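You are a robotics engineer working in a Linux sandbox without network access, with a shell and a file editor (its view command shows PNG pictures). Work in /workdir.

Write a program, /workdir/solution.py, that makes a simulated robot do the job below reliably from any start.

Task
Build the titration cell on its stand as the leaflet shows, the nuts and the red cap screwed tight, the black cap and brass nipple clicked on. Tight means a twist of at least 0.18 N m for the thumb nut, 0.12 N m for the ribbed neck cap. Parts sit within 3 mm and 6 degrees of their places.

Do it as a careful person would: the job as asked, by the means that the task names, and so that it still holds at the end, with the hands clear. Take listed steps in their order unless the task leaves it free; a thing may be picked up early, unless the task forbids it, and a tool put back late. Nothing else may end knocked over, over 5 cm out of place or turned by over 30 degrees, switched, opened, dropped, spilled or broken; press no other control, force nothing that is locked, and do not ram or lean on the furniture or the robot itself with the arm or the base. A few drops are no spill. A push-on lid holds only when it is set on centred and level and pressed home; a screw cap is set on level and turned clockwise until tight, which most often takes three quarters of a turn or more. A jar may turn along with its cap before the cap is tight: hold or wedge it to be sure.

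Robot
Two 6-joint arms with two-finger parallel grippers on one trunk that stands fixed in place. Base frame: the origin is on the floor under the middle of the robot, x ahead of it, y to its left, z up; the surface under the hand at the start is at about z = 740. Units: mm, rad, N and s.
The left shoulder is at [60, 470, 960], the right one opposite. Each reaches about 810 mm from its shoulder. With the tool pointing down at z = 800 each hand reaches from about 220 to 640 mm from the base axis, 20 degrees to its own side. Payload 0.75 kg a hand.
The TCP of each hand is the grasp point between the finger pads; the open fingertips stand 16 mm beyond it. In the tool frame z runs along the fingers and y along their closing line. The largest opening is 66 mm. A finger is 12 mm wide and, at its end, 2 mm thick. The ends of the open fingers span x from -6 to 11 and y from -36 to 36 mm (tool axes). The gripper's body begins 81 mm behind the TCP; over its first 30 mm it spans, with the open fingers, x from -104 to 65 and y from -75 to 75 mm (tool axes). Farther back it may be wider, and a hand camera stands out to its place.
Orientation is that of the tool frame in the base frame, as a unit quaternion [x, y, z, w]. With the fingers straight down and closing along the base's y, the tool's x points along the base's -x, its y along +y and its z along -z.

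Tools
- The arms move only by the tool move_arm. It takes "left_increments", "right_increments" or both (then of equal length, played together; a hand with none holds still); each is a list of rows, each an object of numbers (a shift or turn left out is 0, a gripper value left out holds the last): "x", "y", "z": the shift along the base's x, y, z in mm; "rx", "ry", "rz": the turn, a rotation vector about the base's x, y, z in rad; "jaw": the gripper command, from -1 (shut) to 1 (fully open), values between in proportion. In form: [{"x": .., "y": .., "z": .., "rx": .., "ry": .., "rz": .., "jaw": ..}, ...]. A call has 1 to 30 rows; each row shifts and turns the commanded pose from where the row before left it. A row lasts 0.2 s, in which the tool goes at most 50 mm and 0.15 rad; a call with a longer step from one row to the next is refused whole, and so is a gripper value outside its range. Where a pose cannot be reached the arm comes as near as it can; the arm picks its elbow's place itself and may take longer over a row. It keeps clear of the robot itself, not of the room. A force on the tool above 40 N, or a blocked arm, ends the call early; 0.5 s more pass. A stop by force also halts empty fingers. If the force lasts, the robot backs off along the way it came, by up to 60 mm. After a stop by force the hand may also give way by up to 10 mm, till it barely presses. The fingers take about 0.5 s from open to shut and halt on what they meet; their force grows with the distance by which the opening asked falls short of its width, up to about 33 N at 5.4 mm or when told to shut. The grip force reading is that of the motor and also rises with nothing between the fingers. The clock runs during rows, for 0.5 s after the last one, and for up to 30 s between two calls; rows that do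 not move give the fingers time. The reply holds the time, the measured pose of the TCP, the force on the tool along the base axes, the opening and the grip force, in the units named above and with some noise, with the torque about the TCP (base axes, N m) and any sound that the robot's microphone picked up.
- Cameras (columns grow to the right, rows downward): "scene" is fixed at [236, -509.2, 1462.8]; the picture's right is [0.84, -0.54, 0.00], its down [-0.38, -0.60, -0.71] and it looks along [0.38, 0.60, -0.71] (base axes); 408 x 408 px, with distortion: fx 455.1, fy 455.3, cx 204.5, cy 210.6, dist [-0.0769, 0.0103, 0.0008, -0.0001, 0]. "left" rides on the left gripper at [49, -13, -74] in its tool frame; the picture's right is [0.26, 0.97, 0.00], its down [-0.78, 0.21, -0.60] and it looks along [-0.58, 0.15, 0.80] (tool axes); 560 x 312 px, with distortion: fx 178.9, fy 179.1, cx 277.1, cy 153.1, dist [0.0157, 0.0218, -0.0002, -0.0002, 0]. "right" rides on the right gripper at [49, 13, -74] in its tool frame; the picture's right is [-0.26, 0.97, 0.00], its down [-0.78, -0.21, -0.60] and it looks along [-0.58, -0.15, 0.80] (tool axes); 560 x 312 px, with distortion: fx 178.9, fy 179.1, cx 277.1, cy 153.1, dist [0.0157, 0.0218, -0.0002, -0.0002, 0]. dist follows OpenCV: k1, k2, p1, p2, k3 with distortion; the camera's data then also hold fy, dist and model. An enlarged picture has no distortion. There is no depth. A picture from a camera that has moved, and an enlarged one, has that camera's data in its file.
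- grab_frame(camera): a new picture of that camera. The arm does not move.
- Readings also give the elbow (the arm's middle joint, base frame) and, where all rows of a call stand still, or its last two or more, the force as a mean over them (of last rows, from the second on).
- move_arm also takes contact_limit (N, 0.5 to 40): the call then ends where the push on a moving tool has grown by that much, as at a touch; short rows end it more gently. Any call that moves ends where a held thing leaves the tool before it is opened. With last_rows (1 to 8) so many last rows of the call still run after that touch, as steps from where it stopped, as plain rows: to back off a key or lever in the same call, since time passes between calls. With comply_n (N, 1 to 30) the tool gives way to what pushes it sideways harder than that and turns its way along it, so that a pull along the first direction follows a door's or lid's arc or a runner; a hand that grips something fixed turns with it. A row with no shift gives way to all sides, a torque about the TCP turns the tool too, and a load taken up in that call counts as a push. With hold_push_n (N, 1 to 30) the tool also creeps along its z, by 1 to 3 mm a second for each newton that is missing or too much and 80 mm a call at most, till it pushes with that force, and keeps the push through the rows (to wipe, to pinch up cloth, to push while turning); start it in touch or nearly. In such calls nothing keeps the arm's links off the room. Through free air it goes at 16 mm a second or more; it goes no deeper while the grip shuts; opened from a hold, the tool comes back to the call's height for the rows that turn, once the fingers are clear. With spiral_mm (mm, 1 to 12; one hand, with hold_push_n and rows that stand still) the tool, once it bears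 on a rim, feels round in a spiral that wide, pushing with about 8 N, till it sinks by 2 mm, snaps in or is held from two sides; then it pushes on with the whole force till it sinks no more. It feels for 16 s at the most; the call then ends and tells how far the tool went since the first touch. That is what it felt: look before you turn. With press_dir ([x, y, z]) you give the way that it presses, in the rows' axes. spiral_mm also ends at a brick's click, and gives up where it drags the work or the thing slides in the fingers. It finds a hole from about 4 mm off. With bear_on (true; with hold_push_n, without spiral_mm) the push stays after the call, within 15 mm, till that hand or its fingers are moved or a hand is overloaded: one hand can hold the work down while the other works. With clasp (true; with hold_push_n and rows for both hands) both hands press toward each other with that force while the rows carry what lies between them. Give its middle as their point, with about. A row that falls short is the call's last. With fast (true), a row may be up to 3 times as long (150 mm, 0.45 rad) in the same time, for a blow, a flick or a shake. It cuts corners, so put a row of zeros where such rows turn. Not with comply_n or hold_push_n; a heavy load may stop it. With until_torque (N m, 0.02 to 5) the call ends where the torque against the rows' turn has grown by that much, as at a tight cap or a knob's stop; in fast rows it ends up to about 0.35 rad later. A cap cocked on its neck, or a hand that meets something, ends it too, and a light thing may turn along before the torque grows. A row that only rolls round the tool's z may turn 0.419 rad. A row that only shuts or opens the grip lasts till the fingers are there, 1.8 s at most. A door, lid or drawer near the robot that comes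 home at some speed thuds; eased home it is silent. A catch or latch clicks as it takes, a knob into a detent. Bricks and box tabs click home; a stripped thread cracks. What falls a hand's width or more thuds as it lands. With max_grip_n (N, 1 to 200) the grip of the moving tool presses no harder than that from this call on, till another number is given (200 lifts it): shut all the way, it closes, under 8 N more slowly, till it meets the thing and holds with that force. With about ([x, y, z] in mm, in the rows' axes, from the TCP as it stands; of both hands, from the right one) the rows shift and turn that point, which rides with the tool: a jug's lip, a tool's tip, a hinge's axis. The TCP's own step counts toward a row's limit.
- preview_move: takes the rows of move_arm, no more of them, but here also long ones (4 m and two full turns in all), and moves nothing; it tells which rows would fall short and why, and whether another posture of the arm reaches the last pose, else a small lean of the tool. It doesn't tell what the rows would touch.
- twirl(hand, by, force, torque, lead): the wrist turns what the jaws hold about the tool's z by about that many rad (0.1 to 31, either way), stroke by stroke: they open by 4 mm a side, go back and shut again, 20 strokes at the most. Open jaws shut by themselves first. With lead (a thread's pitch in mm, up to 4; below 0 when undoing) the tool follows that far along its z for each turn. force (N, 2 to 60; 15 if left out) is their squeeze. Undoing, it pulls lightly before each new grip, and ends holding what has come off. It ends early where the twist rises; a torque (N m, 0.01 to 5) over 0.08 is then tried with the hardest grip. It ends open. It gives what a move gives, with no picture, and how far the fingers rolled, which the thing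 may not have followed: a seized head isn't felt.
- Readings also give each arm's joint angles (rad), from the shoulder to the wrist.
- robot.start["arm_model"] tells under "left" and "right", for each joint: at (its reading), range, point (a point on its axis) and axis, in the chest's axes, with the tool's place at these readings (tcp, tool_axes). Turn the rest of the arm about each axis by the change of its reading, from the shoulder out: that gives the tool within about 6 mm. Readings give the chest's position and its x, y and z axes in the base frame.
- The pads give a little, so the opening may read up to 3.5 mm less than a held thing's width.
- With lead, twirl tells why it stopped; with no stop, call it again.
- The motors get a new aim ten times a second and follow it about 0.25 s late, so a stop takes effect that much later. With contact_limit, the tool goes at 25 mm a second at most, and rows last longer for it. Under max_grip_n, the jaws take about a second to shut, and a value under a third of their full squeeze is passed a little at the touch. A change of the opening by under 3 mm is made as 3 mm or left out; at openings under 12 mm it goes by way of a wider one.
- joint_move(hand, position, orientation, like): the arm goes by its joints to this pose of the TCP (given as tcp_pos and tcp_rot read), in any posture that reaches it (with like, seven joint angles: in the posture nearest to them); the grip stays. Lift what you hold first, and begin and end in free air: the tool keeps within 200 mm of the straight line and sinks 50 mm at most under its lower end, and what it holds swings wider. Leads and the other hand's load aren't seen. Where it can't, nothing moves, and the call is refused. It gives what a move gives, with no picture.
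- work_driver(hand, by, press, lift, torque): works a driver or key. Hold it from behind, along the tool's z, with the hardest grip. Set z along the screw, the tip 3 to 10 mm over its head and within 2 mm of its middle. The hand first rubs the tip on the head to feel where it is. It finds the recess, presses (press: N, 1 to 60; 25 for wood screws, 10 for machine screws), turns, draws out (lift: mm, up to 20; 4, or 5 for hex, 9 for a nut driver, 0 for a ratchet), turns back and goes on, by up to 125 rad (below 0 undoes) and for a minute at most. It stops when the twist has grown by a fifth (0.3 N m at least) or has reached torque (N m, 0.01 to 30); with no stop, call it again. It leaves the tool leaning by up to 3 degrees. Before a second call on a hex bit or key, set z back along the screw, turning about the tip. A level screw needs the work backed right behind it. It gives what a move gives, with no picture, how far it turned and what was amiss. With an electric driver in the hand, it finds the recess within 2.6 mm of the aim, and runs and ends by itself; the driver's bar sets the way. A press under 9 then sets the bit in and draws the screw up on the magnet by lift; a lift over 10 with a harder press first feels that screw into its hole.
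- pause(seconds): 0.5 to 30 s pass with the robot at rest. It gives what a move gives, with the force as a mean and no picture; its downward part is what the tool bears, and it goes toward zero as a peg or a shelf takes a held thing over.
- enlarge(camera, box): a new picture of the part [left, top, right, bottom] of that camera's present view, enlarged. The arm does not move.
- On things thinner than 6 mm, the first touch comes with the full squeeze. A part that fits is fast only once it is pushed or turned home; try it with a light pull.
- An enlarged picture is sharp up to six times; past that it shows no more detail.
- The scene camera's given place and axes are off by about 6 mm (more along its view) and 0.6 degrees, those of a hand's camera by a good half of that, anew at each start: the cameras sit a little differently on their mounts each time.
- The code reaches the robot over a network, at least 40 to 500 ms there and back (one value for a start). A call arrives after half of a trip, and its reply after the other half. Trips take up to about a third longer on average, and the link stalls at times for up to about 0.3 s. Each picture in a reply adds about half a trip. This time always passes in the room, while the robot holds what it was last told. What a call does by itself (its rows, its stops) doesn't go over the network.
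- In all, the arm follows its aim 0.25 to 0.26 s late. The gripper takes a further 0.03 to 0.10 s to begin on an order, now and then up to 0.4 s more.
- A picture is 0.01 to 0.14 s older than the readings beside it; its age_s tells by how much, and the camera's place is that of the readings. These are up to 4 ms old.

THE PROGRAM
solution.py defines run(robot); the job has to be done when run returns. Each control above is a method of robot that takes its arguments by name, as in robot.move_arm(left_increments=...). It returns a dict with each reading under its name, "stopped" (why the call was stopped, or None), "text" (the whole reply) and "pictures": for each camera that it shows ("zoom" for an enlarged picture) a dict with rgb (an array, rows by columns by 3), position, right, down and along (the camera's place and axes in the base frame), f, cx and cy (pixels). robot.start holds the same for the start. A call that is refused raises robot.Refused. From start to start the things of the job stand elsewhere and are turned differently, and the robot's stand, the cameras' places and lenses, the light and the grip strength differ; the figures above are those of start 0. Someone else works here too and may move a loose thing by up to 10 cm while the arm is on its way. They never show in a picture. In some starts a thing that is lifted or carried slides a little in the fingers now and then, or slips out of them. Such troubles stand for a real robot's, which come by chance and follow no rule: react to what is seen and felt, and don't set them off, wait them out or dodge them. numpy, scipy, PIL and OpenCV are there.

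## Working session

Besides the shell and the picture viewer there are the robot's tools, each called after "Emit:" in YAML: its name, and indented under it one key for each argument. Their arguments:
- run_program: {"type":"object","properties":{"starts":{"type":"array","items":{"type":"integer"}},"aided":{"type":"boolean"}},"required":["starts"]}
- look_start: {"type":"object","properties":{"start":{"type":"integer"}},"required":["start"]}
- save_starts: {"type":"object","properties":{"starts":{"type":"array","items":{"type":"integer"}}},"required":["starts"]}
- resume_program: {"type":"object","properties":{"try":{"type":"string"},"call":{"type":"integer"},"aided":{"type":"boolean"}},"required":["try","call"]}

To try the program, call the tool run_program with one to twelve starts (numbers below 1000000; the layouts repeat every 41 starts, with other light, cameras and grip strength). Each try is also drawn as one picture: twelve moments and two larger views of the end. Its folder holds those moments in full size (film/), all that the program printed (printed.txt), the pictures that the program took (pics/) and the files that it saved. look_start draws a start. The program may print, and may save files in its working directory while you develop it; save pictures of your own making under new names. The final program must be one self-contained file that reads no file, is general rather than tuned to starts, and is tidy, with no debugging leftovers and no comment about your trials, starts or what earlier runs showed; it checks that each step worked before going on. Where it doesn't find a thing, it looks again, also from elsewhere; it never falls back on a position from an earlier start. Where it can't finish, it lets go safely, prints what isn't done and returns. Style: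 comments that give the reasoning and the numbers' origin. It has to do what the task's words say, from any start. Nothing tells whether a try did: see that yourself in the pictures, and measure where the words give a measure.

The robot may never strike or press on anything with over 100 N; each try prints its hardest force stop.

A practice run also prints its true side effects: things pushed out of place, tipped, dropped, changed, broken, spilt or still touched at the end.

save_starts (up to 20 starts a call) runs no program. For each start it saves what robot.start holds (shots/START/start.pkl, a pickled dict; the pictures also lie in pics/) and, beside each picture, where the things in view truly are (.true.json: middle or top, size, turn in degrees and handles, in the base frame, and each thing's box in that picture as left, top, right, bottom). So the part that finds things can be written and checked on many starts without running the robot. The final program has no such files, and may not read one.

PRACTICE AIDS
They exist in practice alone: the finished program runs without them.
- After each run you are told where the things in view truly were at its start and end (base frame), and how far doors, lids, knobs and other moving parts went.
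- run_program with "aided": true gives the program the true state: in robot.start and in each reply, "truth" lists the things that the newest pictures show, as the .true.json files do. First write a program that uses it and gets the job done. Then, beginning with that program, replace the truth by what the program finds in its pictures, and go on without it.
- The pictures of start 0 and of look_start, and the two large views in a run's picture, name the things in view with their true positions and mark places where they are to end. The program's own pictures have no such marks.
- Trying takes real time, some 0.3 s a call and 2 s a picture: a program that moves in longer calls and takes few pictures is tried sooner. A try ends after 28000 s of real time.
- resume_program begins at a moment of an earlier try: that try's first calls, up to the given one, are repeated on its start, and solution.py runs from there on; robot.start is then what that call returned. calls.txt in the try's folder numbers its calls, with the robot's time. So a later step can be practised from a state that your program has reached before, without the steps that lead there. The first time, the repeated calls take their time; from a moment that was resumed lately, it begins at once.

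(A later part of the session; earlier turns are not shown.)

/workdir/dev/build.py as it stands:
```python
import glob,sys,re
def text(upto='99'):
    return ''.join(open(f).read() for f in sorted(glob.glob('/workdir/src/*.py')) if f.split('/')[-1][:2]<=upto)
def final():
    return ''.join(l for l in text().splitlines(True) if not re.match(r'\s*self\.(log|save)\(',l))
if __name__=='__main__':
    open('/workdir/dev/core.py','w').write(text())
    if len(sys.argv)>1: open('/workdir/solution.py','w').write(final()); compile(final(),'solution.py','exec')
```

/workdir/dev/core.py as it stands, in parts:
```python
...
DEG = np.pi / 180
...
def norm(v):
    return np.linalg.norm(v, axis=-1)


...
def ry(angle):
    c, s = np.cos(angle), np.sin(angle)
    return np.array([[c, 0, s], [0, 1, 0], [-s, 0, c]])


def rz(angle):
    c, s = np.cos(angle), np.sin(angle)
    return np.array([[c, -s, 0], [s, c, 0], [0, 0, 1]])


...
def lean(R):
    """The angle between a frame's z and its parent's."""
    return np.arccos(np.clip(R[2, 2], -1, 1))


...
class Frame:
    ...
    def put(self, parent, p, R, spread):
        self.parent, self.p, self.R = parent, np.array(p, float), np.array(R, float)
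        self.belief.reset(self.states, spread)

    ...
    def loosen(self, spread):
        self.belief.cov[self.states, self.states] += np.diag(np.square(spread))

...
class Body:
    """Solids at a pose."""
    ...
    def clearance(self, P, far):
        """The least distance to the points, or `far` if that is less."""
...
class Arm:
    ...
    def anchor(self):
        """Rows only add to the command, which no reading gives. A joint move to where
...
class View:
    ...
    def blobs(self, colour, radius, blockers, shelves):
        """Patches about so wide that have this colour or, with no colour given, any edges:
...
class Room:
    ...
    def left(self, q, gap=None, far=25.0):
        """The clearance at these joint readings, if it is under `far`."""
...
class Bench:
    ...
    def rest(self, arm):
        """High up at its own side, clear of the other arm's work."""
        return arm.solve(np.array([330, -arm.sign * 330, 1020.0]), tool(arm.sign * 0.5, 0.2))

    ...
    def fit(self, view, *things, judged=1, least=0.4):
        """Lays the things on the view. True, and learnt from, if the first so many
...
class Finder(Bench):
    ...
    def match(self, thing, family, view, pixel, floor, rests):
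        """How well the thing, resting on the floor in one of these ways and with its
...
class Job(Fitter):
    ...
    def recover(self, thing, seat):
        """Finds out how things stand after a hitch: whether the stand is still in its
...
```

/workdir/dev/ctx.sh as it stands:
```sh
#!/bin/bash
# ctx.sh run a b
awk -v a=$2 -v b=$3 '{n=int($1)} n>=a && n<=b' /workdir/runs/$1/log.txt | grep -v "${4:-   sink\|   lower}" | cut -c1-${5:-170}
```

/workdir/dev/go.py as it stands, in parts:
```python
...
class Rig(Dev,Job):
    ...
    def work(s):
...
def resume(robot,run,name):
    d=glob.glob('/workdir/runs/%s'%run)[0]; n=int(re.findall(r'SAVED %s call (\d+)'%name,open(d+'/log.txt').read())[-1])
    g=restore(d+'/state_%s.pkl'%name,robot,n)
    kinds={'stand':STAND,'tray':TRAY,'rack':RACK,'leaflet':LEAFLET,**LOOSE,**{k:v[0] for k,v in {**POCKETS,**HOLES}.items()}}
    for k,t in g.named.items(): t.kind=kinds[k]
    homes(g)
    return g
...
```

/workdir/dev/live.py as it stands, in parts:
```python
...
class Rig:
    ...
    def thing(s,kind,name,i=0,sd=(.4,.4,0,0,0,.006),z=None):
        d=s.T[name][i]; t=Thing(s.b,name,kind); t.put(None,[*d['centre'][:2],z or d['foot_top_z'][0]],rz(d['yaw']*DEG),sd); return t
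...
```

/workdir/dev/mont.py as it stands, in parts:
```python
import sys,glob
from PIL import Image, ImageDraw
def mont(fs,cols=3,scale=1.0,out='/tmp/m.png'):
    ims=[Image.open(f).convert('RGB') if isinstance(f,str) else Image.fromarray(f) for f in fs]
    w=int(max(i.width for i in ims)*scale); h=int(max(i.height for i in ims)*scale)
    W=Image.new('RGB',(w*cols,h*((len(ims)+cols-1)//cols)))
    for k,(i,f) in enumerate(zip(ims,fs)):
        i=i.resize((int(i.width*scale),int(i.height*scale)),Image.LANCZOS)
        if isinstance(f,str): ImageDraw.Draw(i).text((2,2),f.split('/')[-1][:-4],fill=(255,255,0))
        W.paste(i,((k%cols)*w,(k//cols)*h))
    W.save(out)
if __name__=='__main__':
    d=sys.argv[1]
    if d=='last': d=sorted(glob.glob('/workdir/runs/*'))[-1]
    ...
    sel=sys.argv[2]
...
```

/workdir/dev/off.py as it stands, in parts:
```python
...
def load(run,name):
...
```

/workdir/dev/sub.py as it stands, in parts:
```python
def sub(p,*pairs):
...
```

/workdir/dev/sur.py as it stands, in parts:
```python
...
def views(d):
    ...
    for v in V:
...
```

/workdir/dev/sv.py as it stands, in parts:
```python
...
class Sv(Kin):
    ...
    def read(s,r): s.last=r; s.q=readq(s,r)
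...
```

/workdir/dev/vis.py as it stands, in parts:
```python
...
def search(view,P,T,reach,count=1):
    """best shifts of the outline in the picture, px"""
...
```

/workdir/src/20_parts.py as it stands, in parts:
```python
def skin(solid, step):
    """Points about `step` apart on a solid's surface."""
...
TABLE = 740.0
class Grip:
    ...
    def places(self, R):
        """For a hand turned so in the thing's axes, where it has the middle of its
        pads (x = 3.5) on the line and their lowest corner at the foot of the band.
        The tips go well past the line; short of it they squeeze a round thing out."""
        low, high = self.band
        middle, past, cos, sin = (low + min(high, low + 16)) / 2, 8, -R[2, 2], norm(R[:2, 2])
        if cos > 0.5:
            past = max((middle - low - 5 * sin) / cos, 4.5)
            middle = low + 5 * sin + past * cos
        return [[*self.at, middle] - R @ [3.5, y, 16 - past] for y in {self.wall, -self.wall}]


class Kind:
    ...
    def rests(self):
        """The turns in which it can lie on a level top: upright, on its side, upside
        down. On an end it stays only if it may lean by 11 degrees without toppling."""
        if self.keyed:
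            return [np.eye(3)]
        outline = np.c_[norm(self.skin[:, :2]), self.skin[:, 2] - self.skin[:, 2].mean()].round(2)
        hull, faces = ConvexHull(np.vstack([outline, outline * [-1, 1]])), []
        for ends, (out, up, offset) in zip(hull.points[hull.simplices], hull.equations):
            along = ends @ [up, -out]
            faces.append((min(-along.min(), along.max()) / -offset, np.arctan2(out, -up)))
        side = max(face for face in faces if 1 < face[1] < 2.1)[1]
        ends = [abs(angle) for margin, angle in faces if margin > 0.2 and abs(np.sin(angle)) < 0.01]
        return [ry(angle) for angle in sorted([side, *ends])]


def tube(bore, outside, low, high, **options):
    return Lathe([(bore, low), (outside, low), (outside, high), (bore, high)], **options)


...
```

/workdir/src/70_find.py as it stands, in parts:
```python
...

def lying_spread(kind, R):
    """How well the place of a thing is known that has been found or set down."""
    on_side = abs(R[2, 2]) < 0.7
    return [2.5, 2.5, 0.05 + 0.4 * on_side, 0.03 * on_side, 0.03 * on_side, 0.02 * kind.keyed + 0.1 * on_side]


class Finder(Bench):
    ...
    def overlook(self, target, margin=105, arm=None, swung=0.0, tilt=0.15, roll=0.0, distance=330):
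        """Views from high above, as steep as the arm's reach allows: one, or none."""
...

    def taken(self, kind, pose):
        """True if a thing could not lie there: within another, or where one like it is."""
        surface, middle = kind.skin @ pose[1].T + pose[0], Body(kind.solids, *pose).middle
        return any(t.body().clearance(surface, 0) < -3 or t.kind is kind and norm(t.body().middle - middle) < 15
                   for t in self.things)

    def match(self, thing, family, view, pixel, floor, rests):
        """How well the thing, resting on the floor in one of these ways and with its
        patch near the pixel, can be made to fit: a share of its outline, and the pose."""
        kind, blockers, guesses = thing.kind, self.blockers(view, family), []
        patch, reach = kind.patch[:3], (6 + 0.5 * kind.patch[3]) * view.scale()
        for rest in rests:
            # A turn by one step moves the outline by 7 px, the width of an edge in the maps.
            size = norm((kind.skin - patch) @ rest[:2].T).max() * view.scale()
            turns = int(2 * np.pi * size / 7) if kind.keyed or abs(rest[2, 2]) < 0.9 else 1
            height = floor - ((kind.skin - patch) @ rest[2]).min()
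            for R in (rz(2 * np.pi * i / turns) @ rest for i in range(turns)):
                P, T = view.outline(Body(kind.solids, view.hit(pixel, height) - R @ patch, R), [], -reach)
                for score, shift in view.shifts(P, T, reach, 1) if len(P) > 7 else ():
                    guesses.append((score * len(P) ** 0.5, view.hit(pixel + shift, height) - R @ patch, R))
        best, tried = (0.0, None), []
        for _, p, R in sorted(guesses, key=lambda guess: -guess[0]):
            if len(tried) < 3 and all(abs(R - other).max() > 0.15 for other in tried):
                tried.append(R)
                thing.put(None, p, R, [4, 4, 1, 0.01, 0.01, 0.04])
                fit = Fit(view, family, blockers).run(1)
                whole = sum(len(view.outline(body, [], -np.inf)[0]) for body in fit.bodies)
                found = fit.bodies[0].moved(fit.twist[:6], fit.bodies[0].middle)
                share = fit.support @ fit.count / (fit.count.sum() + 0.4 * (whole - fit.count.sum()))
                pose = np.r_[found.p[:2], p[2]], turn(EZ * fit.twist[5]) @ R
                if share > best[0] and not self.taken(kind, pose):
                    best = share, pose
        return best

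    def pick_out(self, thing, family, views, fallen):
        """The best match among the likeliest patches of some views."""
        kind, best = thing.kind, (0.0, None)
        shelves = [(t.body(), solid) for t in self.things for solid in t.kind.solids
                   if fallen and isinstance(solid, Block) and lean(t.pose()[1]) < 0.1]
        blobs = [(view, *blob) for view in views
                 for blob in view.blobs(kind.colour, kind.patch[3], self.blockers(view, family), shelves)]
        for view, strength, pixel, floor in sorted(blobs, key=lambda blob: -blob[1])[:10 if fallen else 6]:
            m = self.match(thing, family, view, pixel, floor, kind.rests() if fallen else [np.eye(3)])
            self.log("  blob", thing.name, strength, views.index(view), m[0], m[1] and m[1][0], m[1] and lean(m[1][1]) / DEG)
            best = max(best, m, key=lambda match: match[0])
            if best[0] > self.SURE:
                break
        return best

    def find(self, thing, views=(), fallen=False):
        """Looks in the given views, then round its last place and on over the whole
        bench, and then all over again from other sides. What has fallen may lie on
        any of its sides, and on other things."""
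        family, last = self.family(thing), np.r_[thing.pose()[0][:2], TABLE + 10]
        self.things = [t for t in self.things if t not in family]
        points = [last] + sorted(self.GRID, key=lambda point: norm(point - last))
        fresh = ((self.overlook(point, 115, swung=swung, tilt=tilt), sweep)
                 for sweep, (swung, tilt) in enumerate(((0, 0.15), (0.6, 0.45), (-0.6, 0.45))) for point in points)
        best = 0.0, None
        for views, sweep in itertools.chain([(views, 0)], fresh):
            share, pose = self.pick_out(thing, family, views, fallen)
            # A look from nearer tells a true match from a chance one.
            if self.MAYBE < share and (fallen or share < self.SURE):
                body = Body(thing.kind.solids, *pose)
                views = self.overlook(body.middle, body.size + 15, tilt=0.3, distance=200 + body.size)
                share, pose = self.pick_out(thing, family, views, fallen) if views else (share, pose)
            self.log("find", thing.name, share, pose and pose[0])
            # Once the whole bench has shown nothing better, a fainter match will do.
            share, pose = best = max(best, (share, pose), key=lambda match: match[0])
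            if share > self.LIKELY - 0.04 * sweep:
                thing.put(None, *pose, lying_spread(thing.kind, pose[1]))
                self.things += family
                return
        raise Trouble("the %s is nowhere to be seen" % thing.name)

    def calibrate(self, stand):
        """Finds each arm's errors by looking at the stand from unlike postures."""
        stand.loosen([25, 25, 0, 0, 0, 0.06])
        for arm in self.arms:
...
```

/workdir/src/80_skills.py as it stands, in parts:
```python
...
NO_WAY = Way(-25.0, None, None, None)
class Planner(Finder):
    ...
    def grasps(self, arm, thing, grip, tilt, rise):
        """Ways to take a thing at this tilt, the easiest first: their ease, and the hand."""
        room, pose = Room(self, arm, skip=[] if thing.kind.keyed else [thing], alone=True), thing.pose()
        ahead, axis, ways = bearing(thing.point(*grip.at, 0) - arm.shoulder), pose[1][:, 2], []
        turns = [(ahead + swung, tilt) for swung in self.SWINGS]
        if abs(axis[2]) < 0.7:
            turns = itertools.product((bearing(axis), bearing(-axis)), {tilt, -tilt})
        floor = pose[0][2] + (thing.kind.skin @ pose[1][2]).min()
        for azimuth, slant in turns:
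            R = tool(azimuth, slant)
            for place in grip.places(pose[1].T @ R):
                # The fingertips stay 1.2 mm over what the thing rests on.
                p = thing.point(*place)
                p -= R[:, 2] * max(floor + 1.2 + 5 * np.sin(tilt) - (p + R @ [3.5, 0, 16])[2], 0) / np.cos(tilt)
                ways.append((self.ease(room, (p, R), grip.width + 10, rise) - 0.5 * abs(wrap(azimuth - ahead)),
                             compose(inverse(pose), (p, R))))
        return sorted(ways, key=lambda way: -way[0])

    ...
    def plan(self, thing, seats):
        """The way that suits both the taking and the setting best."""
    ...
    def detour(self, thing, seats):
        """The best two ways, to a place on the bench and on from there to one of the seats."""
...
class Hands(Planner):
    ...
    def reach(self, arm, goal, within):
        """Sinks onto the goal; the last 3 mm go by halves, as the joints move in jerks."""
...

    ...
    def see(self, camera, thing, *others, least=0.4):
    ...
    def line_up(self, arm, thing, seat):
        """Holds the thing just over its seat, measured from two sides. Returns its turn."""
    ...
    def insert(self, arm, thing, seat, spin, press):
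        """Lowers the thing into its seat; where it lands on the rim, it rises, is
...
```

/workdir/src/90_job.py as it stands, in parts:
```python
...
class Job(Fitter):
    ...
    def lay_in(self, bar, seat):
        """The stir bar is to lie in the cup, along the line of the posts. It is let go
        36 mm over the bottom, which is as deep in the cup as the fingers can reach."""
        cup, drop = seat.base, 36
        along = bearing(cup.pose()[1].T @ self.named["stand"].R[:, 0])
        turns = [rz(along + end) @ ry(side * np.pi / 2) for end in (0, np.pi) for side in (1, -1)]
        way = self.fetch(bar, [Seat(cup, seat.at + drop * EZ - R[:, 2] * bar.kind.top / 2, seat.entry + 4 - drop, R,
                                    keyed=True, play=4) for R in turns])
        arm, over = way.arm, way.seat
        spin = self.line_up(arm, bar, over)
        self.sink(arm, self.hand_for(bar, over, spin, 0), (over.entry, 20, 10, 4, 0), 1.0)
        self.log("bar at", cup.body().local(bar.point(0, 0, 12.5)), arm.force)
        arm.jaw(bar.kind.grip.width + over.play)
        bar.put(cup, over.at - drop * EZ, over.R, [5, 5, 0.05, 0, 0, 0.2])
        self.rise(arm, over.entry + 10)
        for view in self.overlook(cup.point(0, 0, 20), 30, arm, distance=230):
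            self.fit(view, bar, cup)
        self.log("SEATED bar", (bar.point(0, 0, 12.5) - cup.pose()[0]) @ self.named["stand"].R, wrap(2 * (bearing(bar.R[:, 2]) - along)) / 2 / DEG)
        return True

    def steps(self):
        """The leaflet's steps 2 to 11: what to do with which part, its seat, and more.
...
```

```bash
cd /workdir && grep -h "bar at\|SEATED bar" runs/04[4-9]_*/log.txt runs/05*/log.txt | cut -c1-120 | paste - - | tail -50; cat dev/harness.py; cat dev/tries.py; ls runs/052_start54 | head -20
```

```text
253 bar at [-0.6 -0.1 42.9] [ 1.8 -0.8  1.4]	259 SEATED bar [-1.2 -0.1  7.5] 0.35
257 bar at [-0.  -0.  44.1] [ 0.1 -1.1  1. ]	263 SEATED bar [1.7 1.7 7.5] -3.05
233 bar at [ 0.7  0.1 43.4] [ 0.2 -0.6  2. ]	239 SEATED bar [-0.1  0.1  7.5] 1.40
258 bar at [ 0.6 -0.5 43.6] [ 1.5 -1.   2. ]	264 SEATED bar [-0.5  0.8  7.5] 0.64
278 bar at [-0.2  0.3 43.2] [ 0.8 -1.3  1.7]	284 SEATED bar [0.9 0.3 7.5] -1.02
253 bar at [-0.6 -1.  42.5] [-4.5  4.2  1.3]	259 SEATED bar [-0.5 -0.1  7.5] -0.95
256 bar at [-0.7 -0.5 42.2] [-0.4  0.1  2.2]	262 SEATED bar [-1.1  0.1  7.5] -0.55
267 bar at [ 0.1 -0.4 42.8] [ 0.1 -0.1  1.4]	273 SEATED bar [-2.4  0.2  7.5] -0.74
255 bar at [ 0.4 -0.7 44.9] [ 2.3 -2.7 -2.6]	261 SEATED bar [-0.4  0.1  7.5] 0.37
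255 bar at [ 0.   0.4 44.6] [-4.9  6.7  0.3]	261 SEATED bar [-2.6  0.3  7.5] 0.09
258 bar at [ 0.1  0.1 43.1] [-3.   4.4 -0.1]	264 SEATED bar [0.9 0.4 7.5] -1.05
286 bar at [ 0.7  0.5 43.5] [0.5 0.  1.8]	292 SEATED bar [-0.3  1.1  7.5] -3.47
256 bar at [-0.7  0.4 43.3] [0.9 0.3 1.9]	262 SEATED bar [ 0.9 -0.2  7.5] -0.22
282 bar at [-0.4 -0.5 43.5] [ 1.8 -1.3  2.1]	288 SEATED bar [-1.1 -0.4  7.5] 0.36
248 bar at [-0.5 -0.9 42.4] [ 1.2 -1.2  2.3]	254 SEATED bar [ 0.8 -1.   7.5] 3.85
276 bar at [-0.3  0.2 44.2] [-0.3  0.9  1.2]	282 SEATED bar [2.5 1.1 7.5] -2.42
242 bar at [-0.5 -0.3 44.8] [ 6.   7.8 -0.6]	247 SEATED bar [-1.7  0.1  7.5] 1.74
258 bar at [-0.5  0.  43.4] [ 1.2 -2.1  1. ]	264 SEATED bar [-1.2 -0.4  7.5] 0.34
259 bar at [ 0.  -0.3 43.1] [0.5 0.6 2.7]	265 SEATED bar [-0.4  0.7  7.5] -0.61
272 bar at [ 0.2 -0.2 43.8] [-0.3 -0.8  1.5]	278 SEATED bar [0.4 0.  7.5] 1.11
254 bar at [-0.3  0.3 44. ] [-5.5 -7.  -0.4]	260 SEATED bar [0.3 0.5 7.5] 1.27
259 bar at [ 0.   0.4 42.2] [ 0.9 -0.6  1.8]	265 SEATED bar [0.7 0.4 7.5] 0.30
276 bar at [ 0.5 -0.5 44.1] [ 0.1 -0.9  1.8]	282 SEATED bar [0.9 0.2 7.5] -2.86
249 bar at [-0.7  0.3 43.6] [ 1.3 -1.3  1.7]	255 SEATED bar [-1.8  0.1  7.5] 0.72
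262 bar at [ 0.2 -1.2 41.7] [ 4.5  6.5 -2.2]	267 SEATED bar [10.5  1.7  7.5] -16.89
292 bar at [-0.3  0.6 43.2] [ 2.4 -0.9  2.4]	298 SEATED bar [-2.8 -0.3  7.5] 0.48
280 bar at [ 0.5  0.  43.6] [ 0.3 -0.7  2.5]	286 SEATED bar [ 1.9 -0.2  7.5] 0.54
250 bar at [-0.4 -0.8 43.8] [1.2 0.1 1.4]	256 SEATED bar [-1.6  0.3  7.5] -0.52
256 bar at [-0.1 -0.3 41.8] [ 5.3  9.6 -1.1]	262 SEATED bar [1.3 0.3 7.5] -0.18
256 bar at [ 0.2  0.6 45.3] [ 0.1 -0.4  1.1]	262 SEATED bar [6.6 3.7 7.5] -6.80
254 bar at [-0.6  0.4 43.4] [0.2 0.6 1.5]	260 SEATED bar [-2.3 -0.1  7.5] 0.29
import sys,pickle,os,time
sys.path.insert(0,'/workdir/dev')
import core
from core import *
from kin import Log,truth
np.set_printoptions(precision=1,suppress=True,linewidth=200)
def fmt(a): return '%.2f'%a if isinstance(a,(float,np.floating)) else str(a)
def overlay(view,fit,label):
    sc=1.25; im=cv2.resize(view.image.clip(0,255).astype(np.uint8),None,fx=sc,fy=sc,interpolation=cv2.INTER_CUBIC)
    for (P,T),col in zip(fit.outlines(fit.twist),[(255,0,255)]+[(0,255,0)]*30):
        for u in view.project(P): cv2.circle(im,tuple(np.round(((u+.5)*sc-.5)*16).astype(int)),12,col,-1,cv2.LINE_AA,4)
    cv2.putText(im,label,(3,im.shape[0]-6),0,.5,(255,255,0),1,cv2.LINE_AA); return im
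class Dev:
    nfit=0
    def log(s,*a):
        with open('log.txt','a') as f: print('%d'%s.robot.n,*map(fmt,a),file=f)
    def save(s,name):
        r=s.robot; objs=[s,s.scene,*s.arms,*[a.camera for a in s.arms]]
        for o in objs: o.robot=None
        pickle.dump(s,open('state_%s.pkl'%name,'wb'))
        for o in objs: o.robot=r
        s.log('SAVED',name,'call',r.n)
def restore(path,robot,n=0):
    s=pickle.load(open(path,'rb')); r=Log(robot); r.n=n
    for o in [s,s.scene,*s.arms,*[a.camera for a in s.arms]]: o.robot=r
    for a in s.arms:
        if a.side+'_tcp_pos' in robot.start: a.note(robot.start)
    return s
_run=Fit.run
def run(f,*a,**k):
    t=time.time(); _run(f,*a,**k); r=f.view.camera.robot; Dev.nfit+=1; os.makedirs('fits',exist_ok=True)
    label='%d.%d %s %s %s %s'%(r.n,Dev.nfit,f.view.camera.name,f.things[0].name,' '.join('%.2f'%x for x in f.support[:4]),f.count[:4])
    cv2.imwrite('fits/%04d_%03d.jpg'%(r.n,Dev.nfit),overlay(f.view,f,label)[...,::-1])
    with open('log.txt','a') as o: print(label,'d',f.twist[:3],f.twist[3:6]/DEG,'%.2fs'%(time.time()-t),file=o)
    return f
Fit.run=run

_call=Arm.call
def call(a,name,**k):
    r=_call(a,name,**k)
    if a.aim is not None and not r['stopped']:
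        with open('loads.txt','a') as f: print(a.sign,*a.aim.round(5),*a.q.round(5),*r[a.side+'_ft_force'],*r[a.side+'_torque'],file=f)
    for l in r['text'].split('\n'):
        if not l.startswith(('left_','right_','chest','time_s','left joints','right joints')):
            with open('log.txt','a') as f: print(a.robot.n,'TEXT',l,file=f)
    return r
Arm.call=call
import sys,glob,re,collections
T=collections.defaultdict(list)
for pat in sys.argv[1:]:
  for d in sorted(glob.glob('/workdir/runs/%s*'%pat),key=lambda d:int(d.split('start')[-1])):
    cur=None
    for l in open(d+'/log.txt'):
        m=re.search(r'SAVED (\w+)_over',l)
        if m: cur=m.group(1); n=0; was=False
        elif cur:
            low=' lower ' in l
            if low and not was: n+=1
            if 'TEXT' not in l: was=low
            if re.search('SEATED|LOST|FAILED',l): T[cur].append(n); cur=None
for k,v in T.items(): print(k,*v)
calls.txt
film
film.png
fits
loads.txt
log.pkl
log.txt
pics
printed.txt
solution.py
state_bead_tube.pkl
state_bead_tube_over.pkl
state_black_cap.pkl
state_black_cap_over.pkl
state_cup.pkl
state_cup_over.pkl
state_first_nut.pkl
state_first_nut_over.pkl
state_first_sleeve.pkl
state_first_sleeve_over.pkl
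```

```bash
cd /workdir && grep -n "LOST\|SAVED\|find \|grasped gasket\|plan gasket\|FAILED" runs/052_start49/log.txt | sed -n '/stir_bar/,$p' | cut -c1-150 | head -40; cat dev/off.py; cat dev/pv.py
```

```text
310:298 SAVED stir_bar call 298
311:298 plan gasket (10, 'left', 0)
317:309 grasped gasket 5.50 7.20 [-2.1  0.5 -1.8] [-3.7 -0.2  1.3]
319:310 plan gasket (11, 'left', 1)
321:313 LOST gasket it slipped out of the left hand
323:316 SAVED lost call 316
385:324 plan gasket (11, 'left', 13)
388:328 LOST gasket it is not where it was
390:331 SAVED lost call 331
452:339 plan gasket (6, 'left', 33)
458:348 grasped gasket 2.70 7.20 [-0.9 -1.2 -0.5] [-0.4 -1.4  5.2]
459:349 LOST gasket the fingers missed it
461:352 SAVED lost call 352
523:360 plan gasket (6, 'left', 34)
529:369 grasped gasket 3.00 7.20 [-1.1 -2.4  1.4] [-3.4  3.9  2.1]
531:370 plan gasket (11, 'left', 30)
535:375 SAVED gasket_over call 375
550:391 LOST gasket it is not in its place
552:394 SAVED lost call 394
614:402 plan gasket (9, 'left', 26)
616:404 LOST gasket it is not where it was
618:406 SAVED lost call 406
680:414 plan gasket (9, 'left', 28)
682:416 LOST gasket it is not where it was
684:418 SAVED lost call 418
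746:426 plan gasket (9, 'left', 32)
748:428 LOST gasket it is not where it was
750:430 SAVED lost call 430
812:438 plan gasket (9, 'left', 28)
814:440 LOST gasket it is not where it was
815:440 FAILED Traceback (most recent call last):
829:440 SAVED failed call 440
from go import *
class Null:
    start={}; Refused=OSError
def load(run,name):
    os.chdir('/tmp')
    d=glob.glob('/workdir/runs/%s'%run)[0]
    g=restore(d+'/state_%s.pkl'%name,Null())
    kinds={'stand':STAND,'tray':TRAY,'rack':RACK,'leaflet':LEAFLET,**LOOSE,**{k:v[0] for k,v in {**POCKETS,**HOLES}.items()}}
    for k,t in g.named.items(): t.kind=kinds[k]
    homes(g)
    g.log=lambda *a:print(*map(fmt,a))
    return g
import kin
def pic(run,n):
    d='/workdir/runs/'+run; ns=[c[0] for c in kin.load(d) if c[1]=='enlarge']
    fs=sorted(glob.glob(d+'/pics/*_zoom.png'),key=lambda f:int(f.split('/')[-1].split('_')[0]))
    assert len(fs)==len(ns),(len(fs),len(ns))
    return cv2.imread(fs[ns.index(n)])
# montage of a dev run's enlarged pictures by call numbers
import sys; sys.path.insert(0,'/workdir/dev')
import kin,glob,cv2,numpy as np
from mont import mont
d='/workdir/runs/'+sys.argv[1]; ns=[c[0] for c in kin.load(d) if c[1]=='enlarge']
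fs=sorted(glob.glob(d+'/pics/*_zoom.png'),key=lambda f:int(f.split('/')[-1].split('_')[0]))[-len(ns):]
sel=sys.argv[2]
want=(lambda n,r=[*map(int,sel.split(':'))] if ':' in sel else None: r[0]<=n<=r[1]) if ':' in sel else (lambda n: str(n) in sel.split(','))
ims=[]
for n,f in zip(ns,fs):
    if want(n):
        im=cv2.imread(f)[...,::-1].copy(); cv2.putText(im,str(n),(4,30),0,1.1,(255,255,0),2); ims.append(im)
mont(ims,int(sys.argv[3]),float(sys.argv[4]))
```

```bash
cd /workdir && python3 dev/pv.py 052_start49 300:350 3 0.8; dev/ctx.sh 052_start49 305 325 '' 170 | grep -v "^[0-9]*\.[0-9]* " | head -50; sed -n '/^31[0-3]/p' runs/052_start49/calls.txt | cut -c1-250
```

```text
309 grasped gasket 5.50 7.20 [-2.1  0.5 -1.8] [-3.7 -0.2  1.3]
310 lifted 5.50 [-0.5  0.7 -3.4]
310 plan gasket (11, 'left', 1)
312 TEXT stopped in row 9 (left hand): the held thing left the tool; the commanded pose is now the measured one
313 LOST gasket it slipped out of the left hand
316 SAVED lost call 316
324 SEATED gasket [-4.1 -1.8 -8.5] 13.43
324 plan gasket (11, 'left', 13)
310 587.4 s move_arm
311 592.3 s move_arm
312 594.9 s move_arm
313 596.0 s joint_move
```

View /tmp/m.png

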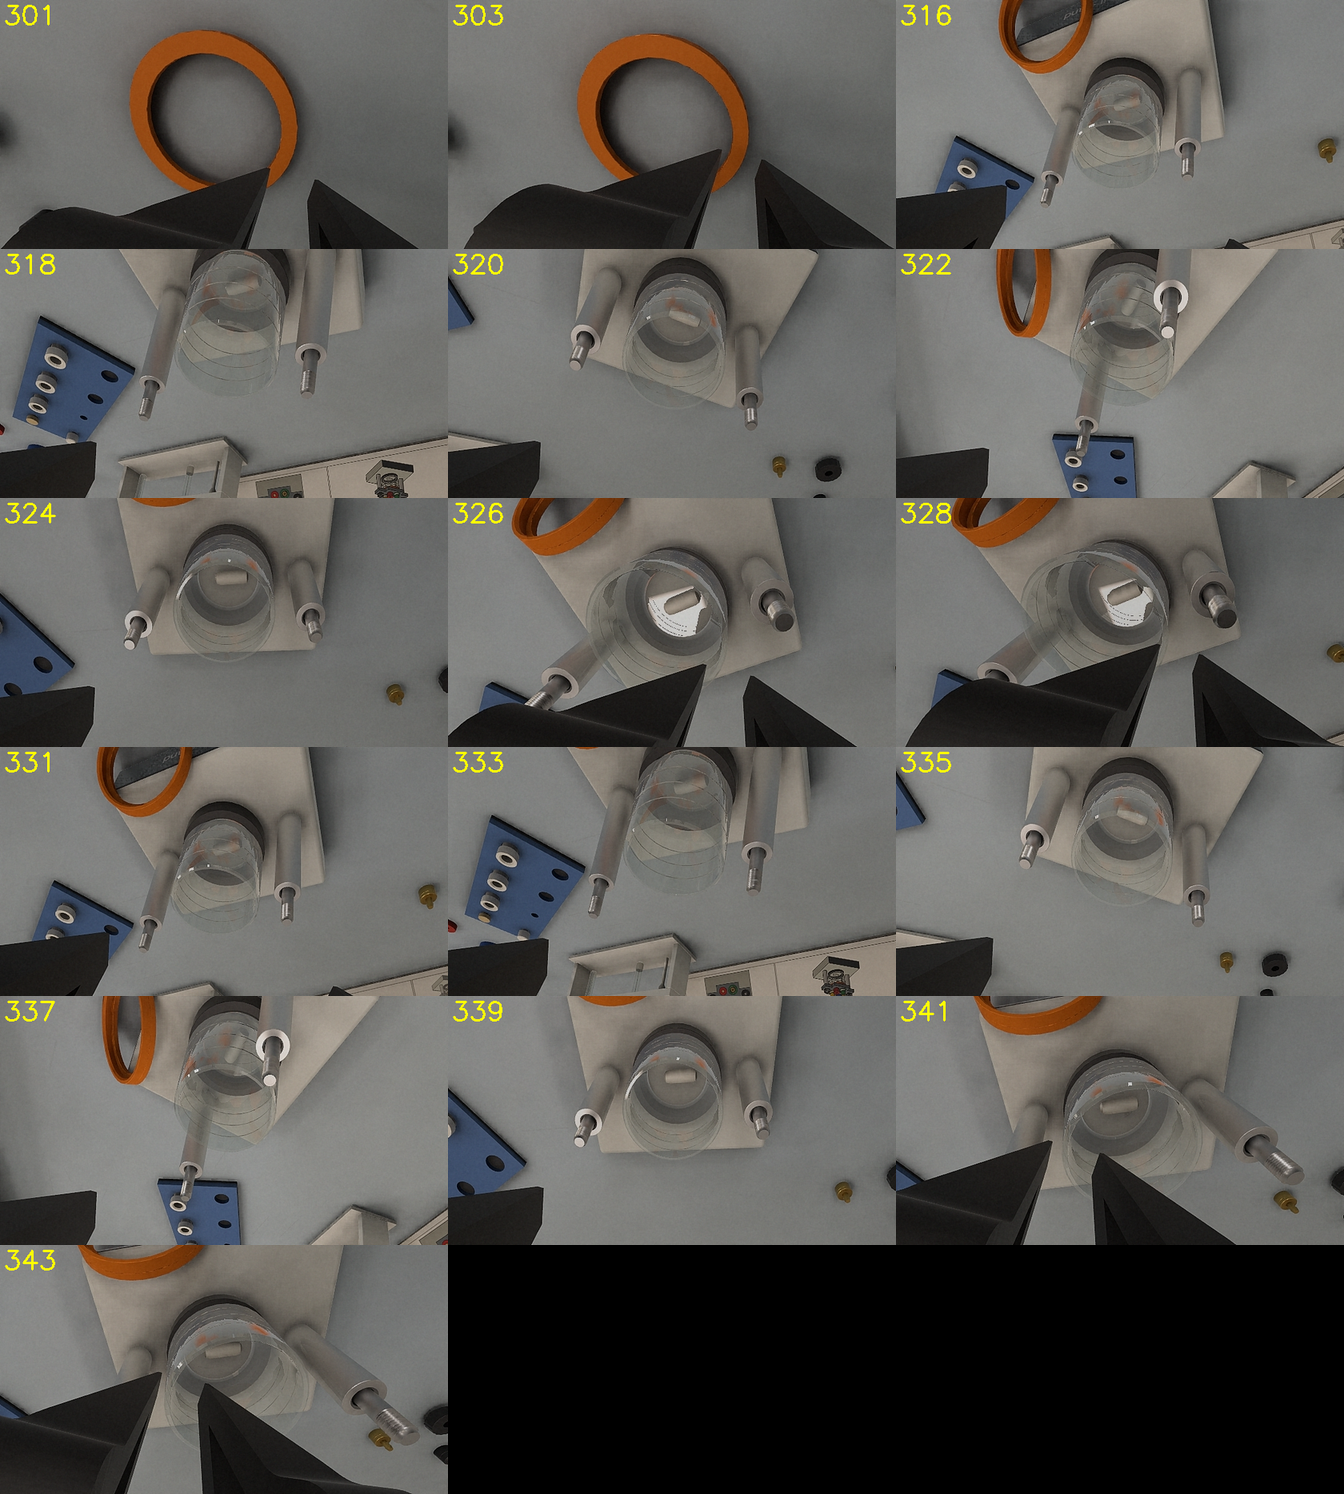

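```bash
cd /workdir && cat > dev/slides.py <<'E'
import sys,glob,re,collections,numpy as np
T=collections.defaultdict(list)
for pat in sys.argv[1:]:
  for d in sorted(glob.glob('/workdir/runs/%s'%pat)):
    try: L=open(d+'/log.txt').read().split('\n')
    except: continue
    cur=None; acc=None
    for l in L:
        m=re.search(r'grasped (.*?) [\d.]+ [\d.]+ \[',l)
        if m: cur=m.group(1); acc=np.zeros(6); n=0
        if cur:
            m=re.match(r'\d+\.\d+ (left|right) %s ([\d.]+) \[\d+\] d \[(.*?)\] \[(.*?)\]'%cur,l)
            if m and float(m.group(2))>.4: acc+=np.r_[[float(x) for x in m.group(3).split()],[float(x) for x in m.group(4).split()]]
            if 'SAVED' in l and '_over' in l:
                T[cur].append((np.linalg.norm(acc[:3]),np.linalg.norm(acc[3:]),d.split('/')[-1],acc)); cur=None
            elif 'LOST' in l:
                if 'slip' in l or 'slid' in l: print(d.split('/')[-1],l)
                cur=None
for k,v in T.items():
    a=np.array([x[:2] for x in v]); print('%-14s n=%d  shift med %.1f p90 %.1f | turn med %.1f p90 %.1f'%(k,len(v),np.median(a[:,0]),np.percentile(a[:,0],90),np.median(a[:,1]),np.percentile(a[:,1],90)), [(x[2],round(x[0],1),round(x[1]),round(x[3][2],1)) for x in v if x[0]>4.5 or x[1]>8][:8])
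E
python3 dev/slides.py '03[5-9]_*' '04*' '052*' 2>&1 | sed 's/np.float64//g' | cut -c1-330
```

```text
045_start0 303 LOST head it slipped out of the left hand
046_start44 312 LOST head it slipped out of the left hand
052_start49 88 LOST gasket it slipped out of the left hand
052_start49 313 LOST gasket it slipped out of the left hand
052_start52 271 LOST gasket it slipped out of the left hand
052_start54 305 LOST head it slipped out of the left hand
black          n=1  shift med 1.0 p90 1.0 | turn med 0.5 p90 0.5 []
first spacer   n=48  shift med 1.3 p90 2.0 | turn med 0.9 p90 1.4 [('045_start14', (5.8), 1, (-5.7))]
second spacer  n=47  shift med 1.1 p90 1.7 | turn med 1.0 p90 1.4 [('047_start19', (11.3), 0, (-11.2))]
cup            n=47  shift med 2.1 p90 3.4 | turn med 0.7 p90 1.7 [('043_start12', (4.5), 2, (1.3)), ('046_start19', (6.7), 0, (-6.6)), ('047_start15', (4.6), 1, (0.0))]
gasket         n=50  shift med 1.3 p90 2.3 | turn med 0.6 p90 1.2 [('052_start49', (5.2), 1, (5.0))]
head           n=40  shift med 0.8 p90 1.5 | turn med 0.4 p90 1.6 [('037_start4', (12.2), 2, (0.4)), ('037_start4', (11.9), 2, (-0.3))]
first nut      n=38  shift med 0.8 p90 1.3 | turn med 0.6 p90 1.1 []
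second nut     n=38  shift med 0.8 p90 1.5 | turn med 0.4 p90 0.8 []
septum         n=39  shift med 1.5 p90 2.3 | turn med 1.3 p90 2.6 [('045_start16', (7.4), 2, (-7.2))]
red cap        n=37  shift med 1.0 p90 1.8 | turn med 0.5 p90 1.0 []
first sleeve   n=36  shift med 1.4 p90 2.1 | turn med 0.8 p90 1.9 []
second sleeve  n=35  shift med 1.5 p90 3.0 | turn med 0.7 p90 2.0 [('043_start5', (4.6), 0, (1.4))]
third sleeve   n=36  shift med 1.3 p90 2.6 | turn med 0.7 p90 2.0 []
generator      n=35  shift med 1.1 p90 2.1 | turn med 0.6 p90 1.4 []
indicator      n=35  shift med 0.8 p90 1.6 | turn med 0.6 p90 1.3 []
gas inlet      n=34  shift med 1.0 p90 1.8 | turn med 0.8 p90 1.6 []
nipple         n=33  shift med 0.8 p90 1.2 | turn med 0.6 p90 1.1 []
black cap      n=41  shift med 0.8 p90 1.7 | turn med 0.4 p90 0.7 []
bead tube      n=31  shift med 1.0 p90 1.6 | turn med 0.5 p90 1.1 []
stopper        n=31  shift med 1.8 p90 3.1 | turn med 2.4 p90 3.8 []
```

```bash
cd /workdir && for a in "045_start0 296 303" "046_start44 305 312" "052_start54 298 305" "052_start49 80 88" "052_start52 264 271"; do set -- $a; echo == $1; dev/ctx.sh $1 $2 $3 'sink' 150 | grep -v "^[0-9]*\.[0-9]* "; done; echo; for a in "045_start14 first_spacer" "047_start19 second_spacer" "046_start19 cup" "045_start16 septum"; do set -- $a; n=$(grep -m1 "SAVED $2_over" runs/$1/log.txt | cut -d' ' -f1); echo == $a; dev/ctx.sh $1 $((n-9)) $n 'sink' 150; done
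```

```text
== 045_start0
301 grasped head 15.20 15.50 [ 0.7 -0.8  0.4] [-3.5  1.1  1.1]
302 TEXT stopped in row 5 (left hand): the held thing left the tool; the commanded pose is now the measured one
303 LOST head it slipped out of the left hand
== 046_start44
310 grasped head 15.20 15.50 [-0.4  1.2 -1.1] [-4.   1.2  0.4]
311 TEXT stopped in row 5 (left hand): the held thing left the tool; the commanded pose is now the measured one
312 LOST head it slipped out of the left hand
== 052_start54
302 grasped head 15.60 15.50 [-0.   0.6 -0.7] [-2.2  0.9  0.8]
303 lifted 15.60 [-0.8  0.  -5.2]
303 plan head (12, 'left', 0)
304 TEXT stopped in row 6 (left hand): the held thing left the tool; the commanded pose is now the measured one
305 LOST head it slipped out of the left hand
== 052_start49
84 grasped gasket 6.30 7.20 [ 0.3 -0.6  0.9] [-2.9  2.8  1.7]
85 lifted 6.10 [-0.8  0.3 -3.4]
87 TEXT stopped in row 3 (left hand): the held thing left the tool; the commanded pose is now the measured one
88 LOST gasket it slipped out of the left hand
== 052_start52
267 grasped gasket 6.60 7.20 [-0.4 -0.1 -0.5] [ 0.2 -0.1  3. ]
268 lifted 6.30 [-1.2  0.2 -2.2]
268 plan gasket (12, 'left', 0)
270 TEXT stopped in row 1 (left hand): the held thing left the tool; the commanded pose is now the measured one
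271 LOST gasket it slipped out of the left hand

== 045_start14 first_spacer
95 grasped first spacer 16.80 17.80 [ 0.3 -0.5  0.5] [0.8 0.3 3.5]
96 lifted 16.60 [ 2.2  1.  -3.4]
100.83 left stand 0.71 [90] d [-0.2  0.4 -0.5] [ 0.1 -0.   0. ] 0.20s
100.84 left first spacer 0.67 [82] d [ 0.7  1.9 -5. ] [ 0.1 -0.4 -0. ] 0.20s
101.85 right stand 0.00 [0] d [0. 0. 0.] [0. 0. 0.] 0.03s
101.86 right first spacer 0.74 [89] d [-1.  -0.9 -0.7] [-1.  -0.2  0.1] 0.08s
101 SAVED first_spacer_over call 101
== 047_start19 second_spacer
150 grasped second spacer 16.50 17.80 [ 0.1  0.1 -0.9] [ 0.6 -0.3  3.2]
151 lifted 16.50 [ 0.4  0.6 -4.2]
151 plan second spacer (12, 'right', 10)
155.94 left stand 0.49 [45] d [ 0.3  0.6 -0.4] [ 0.1 -0.   0. ] 0.15s
155.95 left second spacer 0.78 [94] d [  0.5   1.5 -10.8] [ 0.4 -0.4 -0. ] 0.08s
156.96 right stand 0.71 [384] d [-0.5  0.6  0.4] [ 0.1  0.  -0. ] 0.26s
156.97 right second spacer 0.72 [138] d [ 0.1 -0.5 -0.4] [-0.4 -0.1  0. ] 0.07s
156 SAVED second_spacer_over call 156
== 046_start19 cup
183 grasped cup 2.80 3.50 [-1.5  0.1 -1.8] [-7.6  3.2  0.7]
184 lifted 2.50 [-0.9  0.5 -4.7]
188.111 right stand 0.66 [344] d [0.1 1.  1.2] [ 0.2 -0.1 -0. ] 0.11s
188.112 right cup 0.59 [306] d [-1.  -0.2 -5.9] [ 0.3 -0.2  0. ] 0.08s
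189.113 left stand 0.59 [371] d [ 0.  -0.3  0.5] [-0.  -0.  -0.1] 0.11s
189.114 left cup 0.62 [361] d [ 0.1 -0.3 -0.7] [ 0. -0.  0.] 0.09s
189 SAVED cup_over call 189
== 045_start16 septum
555 grasped septum 13.30 15.10 [-3.8  0.  -2.5] [ 1.8 -0.4  4.2]
556 lifted 13.30 [-0.4 -0.3 -4.4]
560.210 left head 0.69 0.74 [417   4] d [-0.1 -1.  -0.2] [ 0.1 -0.1  0.1] 0.23s
560.211 left septum 0.42 [60] d [ 0.8  1.4 -7.2] [-1.6  0.8 -0. ] 0.06s
561.212 right head 0.62 0.74 [329  42] d [-0.6  0.8 -0. ] [ 0.1  0.  -0.1] 0.22s
561.213 right septum 0.19 [45] d [ 0.  -0.6 -0.1] [-0.1 -0.1  0. ] 0.05s
561 SAVED septum_over call 561
```

```bash
cd /workdir && cat > /tmp/e.py <<'E'
import sys; sys.path.insert(0,'/workdir/dev')
from sub import sub
sub('src/90_job.py',
('''36 mm over the bottom, which is as deep in the cup as the fingers can reach."""
        cup, drop = seat.base, 36''','''31 mm over the bottom: 2 mm lower, the fingers would wedge in the cup's mouth."""
        cup, drop = seat.base, 31'''),
('''        spin = self.line_up(arm, bar, over)
''','''        spin = self.line_up(arm, bar, over)
        # The other camera sees the bar end on, so only the hand's own tells how far it sticks out.
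        bar.loosen([3, 0, 0, 0, 0, 0])
        self.see(arm.camera, bar)
'''))
sub('src/20_parts.py',
('''        if cos > 0.5:
            past''','''        if self.wall and abs(cos) < 0.6:
            return []      # the rest of the wall is in the inner finger's way
        if cos > 0.5:
            past'''),
('''        return [ry(angle) for angle in sorted([side, *ends])]
''','''        return [ry(angle) for angle in sorted([side, *ends])]

    def leans(self):
        """First guesses for how it lies when it is propped up on something."""
        return [np.eye(3)] if self.keyed else [ry(angle * DEG) for angle in range(10, 180, 20)]
'''))
sub('src/70_find.py',
('''def lying_spread(kind, R):
    """How well the place of a thing is known that has been found or set down."""
    on_side''','''# How well one view tells the pose of a thing that is propped up on another.
PROPPED_SPREAD = [5, 5, 6, 0.12, 0.12, 0.08]


def lying_spread(kind, R):
    """How well the place of a thing is known that has been found or set down."""
    if all(abs(lean(R) - lean(rest)) > 0.01 for rest in kind.rests()):
        return PROPPED_SPREAD
    on_side'''),
('''    def taken(self, kind, pose):
        """True if a thing could not lie there: within another, or where one like it is."""
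        surface, middle = kind.skin @ pose[1].T + pose[0], Body(kind.solids, *pose).middle
        return any(t.body().clearance(surface, 0) < -3 or t.kind is kind and norm(t.body().middle - middle) < 15
                   for t in self.things)

    def match(self, thing, family, view, pixel, floor, rests):''','''    def taken(self, kind, pose, depth):
        """True if a thing could not lie there: so deep within another, or where one like it is."""
        surface, middle = kind.skin @ pose[1].T + pose[0], Body(kind.solids, *pose).middle
        return any(t.body().clearance(surface, 0) < -depth or t.kind is kind and norm(t.body().middle - middle) < 15
                   for t in self.things)

    def match(self, thing, family, view, pixel, floor, rests, propped=False):'''),
('''abs(rest[2, 2]) < 0.9 else 1''','''abs(rest[2, 2]) < 0.99 else 1'''),
('''thing.put(None, p, R, [4, 4, 1, 0.01, 0.01, 0.04])''','''thing.put(None, p, R, PROPPED_SPREAD if propped else [4, 4, 1, 0.01, 0.01, 0.04])'''),
('''                if share > best[0] and not self.taken(kind, pose):''','''                if propped:
                    # With more freedom an outline fits better by chance, too.
                    share, pose = share - 0.06, (found.p, found.R)
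                if share > best[0] and not self.taken(kind, pose, 9 if propped else 3):'''),
('''        for view, strength, pixel, floor in sorted(blobs, key=lambda blob: -blob[1])[:10 if fallen else 6]:
            m = self.match(thing, family, view, pixel, floor, kind.rests() if fallen else [np.eye(3)])
            self.log("  blob", thing.name, strength, views.index(view), m[0], m[1] and m[1][0], m[1] and lean(m[1][1]) / DEG)
''','''        blobs.sort(key=lambda blob: -blob[1])
        tries = [(blob, [np.eye(3)], False) for blob in blobs[:6]]
        if fallen:
            tries = [(blob, kind.rests(), False) for blob in blobs[:10]]
            tries += [(blob, kind.leans(), True) for blob in blobs[:3 if kind.colour else 0]]
        for (view, strength, pixel, floor), rests, propped in tries:
            m = self.match(thing, family, view, pixel, floor, rests, propped)
            self.log("  blob", thing.name, strength, views.index(view), propped, m[0], m[1] and m[1][0], m[1] and lean(m[1][1]) / DEG)
'''),
('''                self.things += family
                return
''','''                self.things += family
                if fallen:
                    body = thing.body()
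                    for view in self.overlook(body.middle, body.size + 15, None, 0.6, 0.6, distance=200 + body.size):
                        self.fit(view, thing)
                return
'''))
sub('src/80_skills.py',
('''        if abs(axis[2]) < 0.7:
''','''        if abs(axis[2]) < 0.94:
            # What lies or leans is taken across its axis.
'''))
E
python3 /tmp/e.py && python3 dev/build.py && cat > /tmp/t.py <<'E'
import sys; sys.path.insert(0,'/workdir/dev')
from off import *
import time
g=load('052_start49','stir_bar')
t=g.named['gasket']; seat=[s for s in g.steps() if s[1]=='gasket'][0][2]
def show(w): return (round(w.ease),w.arm.side,round(lean(-w.hand[1])/DEG), round(lean(w.seat.R)/DEG)) if w.arm else None
for xy in ((480,300),(600,250),(330,280),(330,-80)):
  for ln,az in ((180,0),(90,0),(90,90),(90,180),(130,0),(130,180),(130,90),(40,90)):
    R=rz(az*DEG)@ry(ln*DEG); t.put(None,np.r_[xy,TABLE-(t.kind.skin@R[2]).min()],R,np.zeros(6))
    t0=time.time(); w=g.plan(t,[seat]); d=g.detour(t,[seat]) if w.ease<-5 else (NO_WAY,NO_WAY)
    print(xy,ln,az,show(w),show(d[0]),show(d[1]),'%.0fs'%(time.time()-t0),flush=True)
E
timeout 550 python3 /tmp/t.py
```

```text
(480, 300) 180 0 None (0, 'left', 145, 90) (3, 'left', 49, 0) 10s
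(480, 300) 90 0 (1, 'left', 49, 0) None None 0s
(480, 300) 90 90 (2, 'left', 49, 0) None None 0s
(480, 300) 90 180 (1, 'left', 39, 0) None None 0s
(480, 300) 130 0 None (11, 'left', 130, 90) (3, 'left', 49, 0) 5s
(480, 300) 130 180 None (11, 'left', 130, 90) (3, 'left', 49, 0) 5s
(480, 300) 130 90 None (10, 'left', 130, 90) (3, 'left', 49, 0) 5s
(480, 300) 40 90 (9, 'left', 40, 0) None None 0s
(600, 250) 180 0 None (0, 'left', 145, 90) (3, 'left', 49, 0) 10s
(600, 250) 90 0 None (3, 'left', 131, 90) (3, 'left', 49, 0) 3s
(600, 250) 90 90 (2, 'left', 49, 0) None None 0s
(600, 250) 90 180 (1, 'left', 49, 0) None None 0s
(600, 250) 130 0 None (11, 'left', 130, 90) (3, 'left', 49, 0) 5s
(600, 250) 130 180 None (11, 'left', 130, 90) (3, 'left', 49, 0) 3s
(600, 250) 130 90 None (5, 'left', 130, 90) (3, 'left', 49, 0) 3s
(600, 250) 40 90 (7, 'left', 40, 0) None None 0s
(330, 280) 180 0 None (0, 'left', 145, 90) (3, 'left', 49, 0) 10s
(330, 280) 90 0 (1, 'left', 49, 0) None None 0s
(330, 280) 90 90 (2, 'left', 49, 0) None None 0s
(330, 280) 90 180 None (3, 'left', 131, 90) (3, 'left', 49, 0) 6s
(330, 280) 130 0 None (10, 'left', 130, 90) (3, 'left', 49, 0) 5s
(330, 280) 130 180 None (10, 'left', 130, 90) (3, 'left', 49, 0) 7s
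(330, 280) 130 90 None (10, 'left', 130, 90) (3, 'left', 49, 0) 7s
(330, 280) 40 90 (9, 'left', 40, 0) None None 0s
(330, -80) 180 0 None (-2, 'right', 145, 90) (4, 'right', 49, 0) 98s
(330, -80) 90 0 (1, 'right', 44, 0) None None 0s
(330, -80) 90 90 (0, 'left', 33, 0) None None 0s
(330, -80) 90 180 None (3, 'right', 131, 90) (2, 'right', 49, 0) 3s
(330, -80) 130 0 None (10, 'right', 130, 90) (2, 'right', 49, 0) 5s
(330, -80) 130 180 None (10, 'right', 130, 90) (2, 'right', 49, 0) 5s
(330, -80) 130 90 None (10, 'right', 130, 90) (2, 'right', 49, 0) 6s
(330, -80) 40 90 (10, 'right', 40, 0) None None 0s
```

```bash
cd /workdir && cat > solution.py <<'E'
import sys; sys.path.insert(0,'/workdir/dev')
from go import *
def run(robot):
    g=resume(robot,'052_start49','stir_bar')
    for a in g.arms: a.anchor()
    g.left.shut=True
    t=g.named['gasket']; seat=[s for s in g.steps() if s[1]=='gasket'][0][2]
    t.put(g.left,(0,34,14),np.diag([1,-1,-1.]),np.zeros(6))
    g.stop='gasket'
    try:
        g.recover(t,seat); g.work()
    except KeyboardInterrupt: print('gasket on')
    except Exception: print(traceback.format_exc())
E
```

```text
(no output)
```

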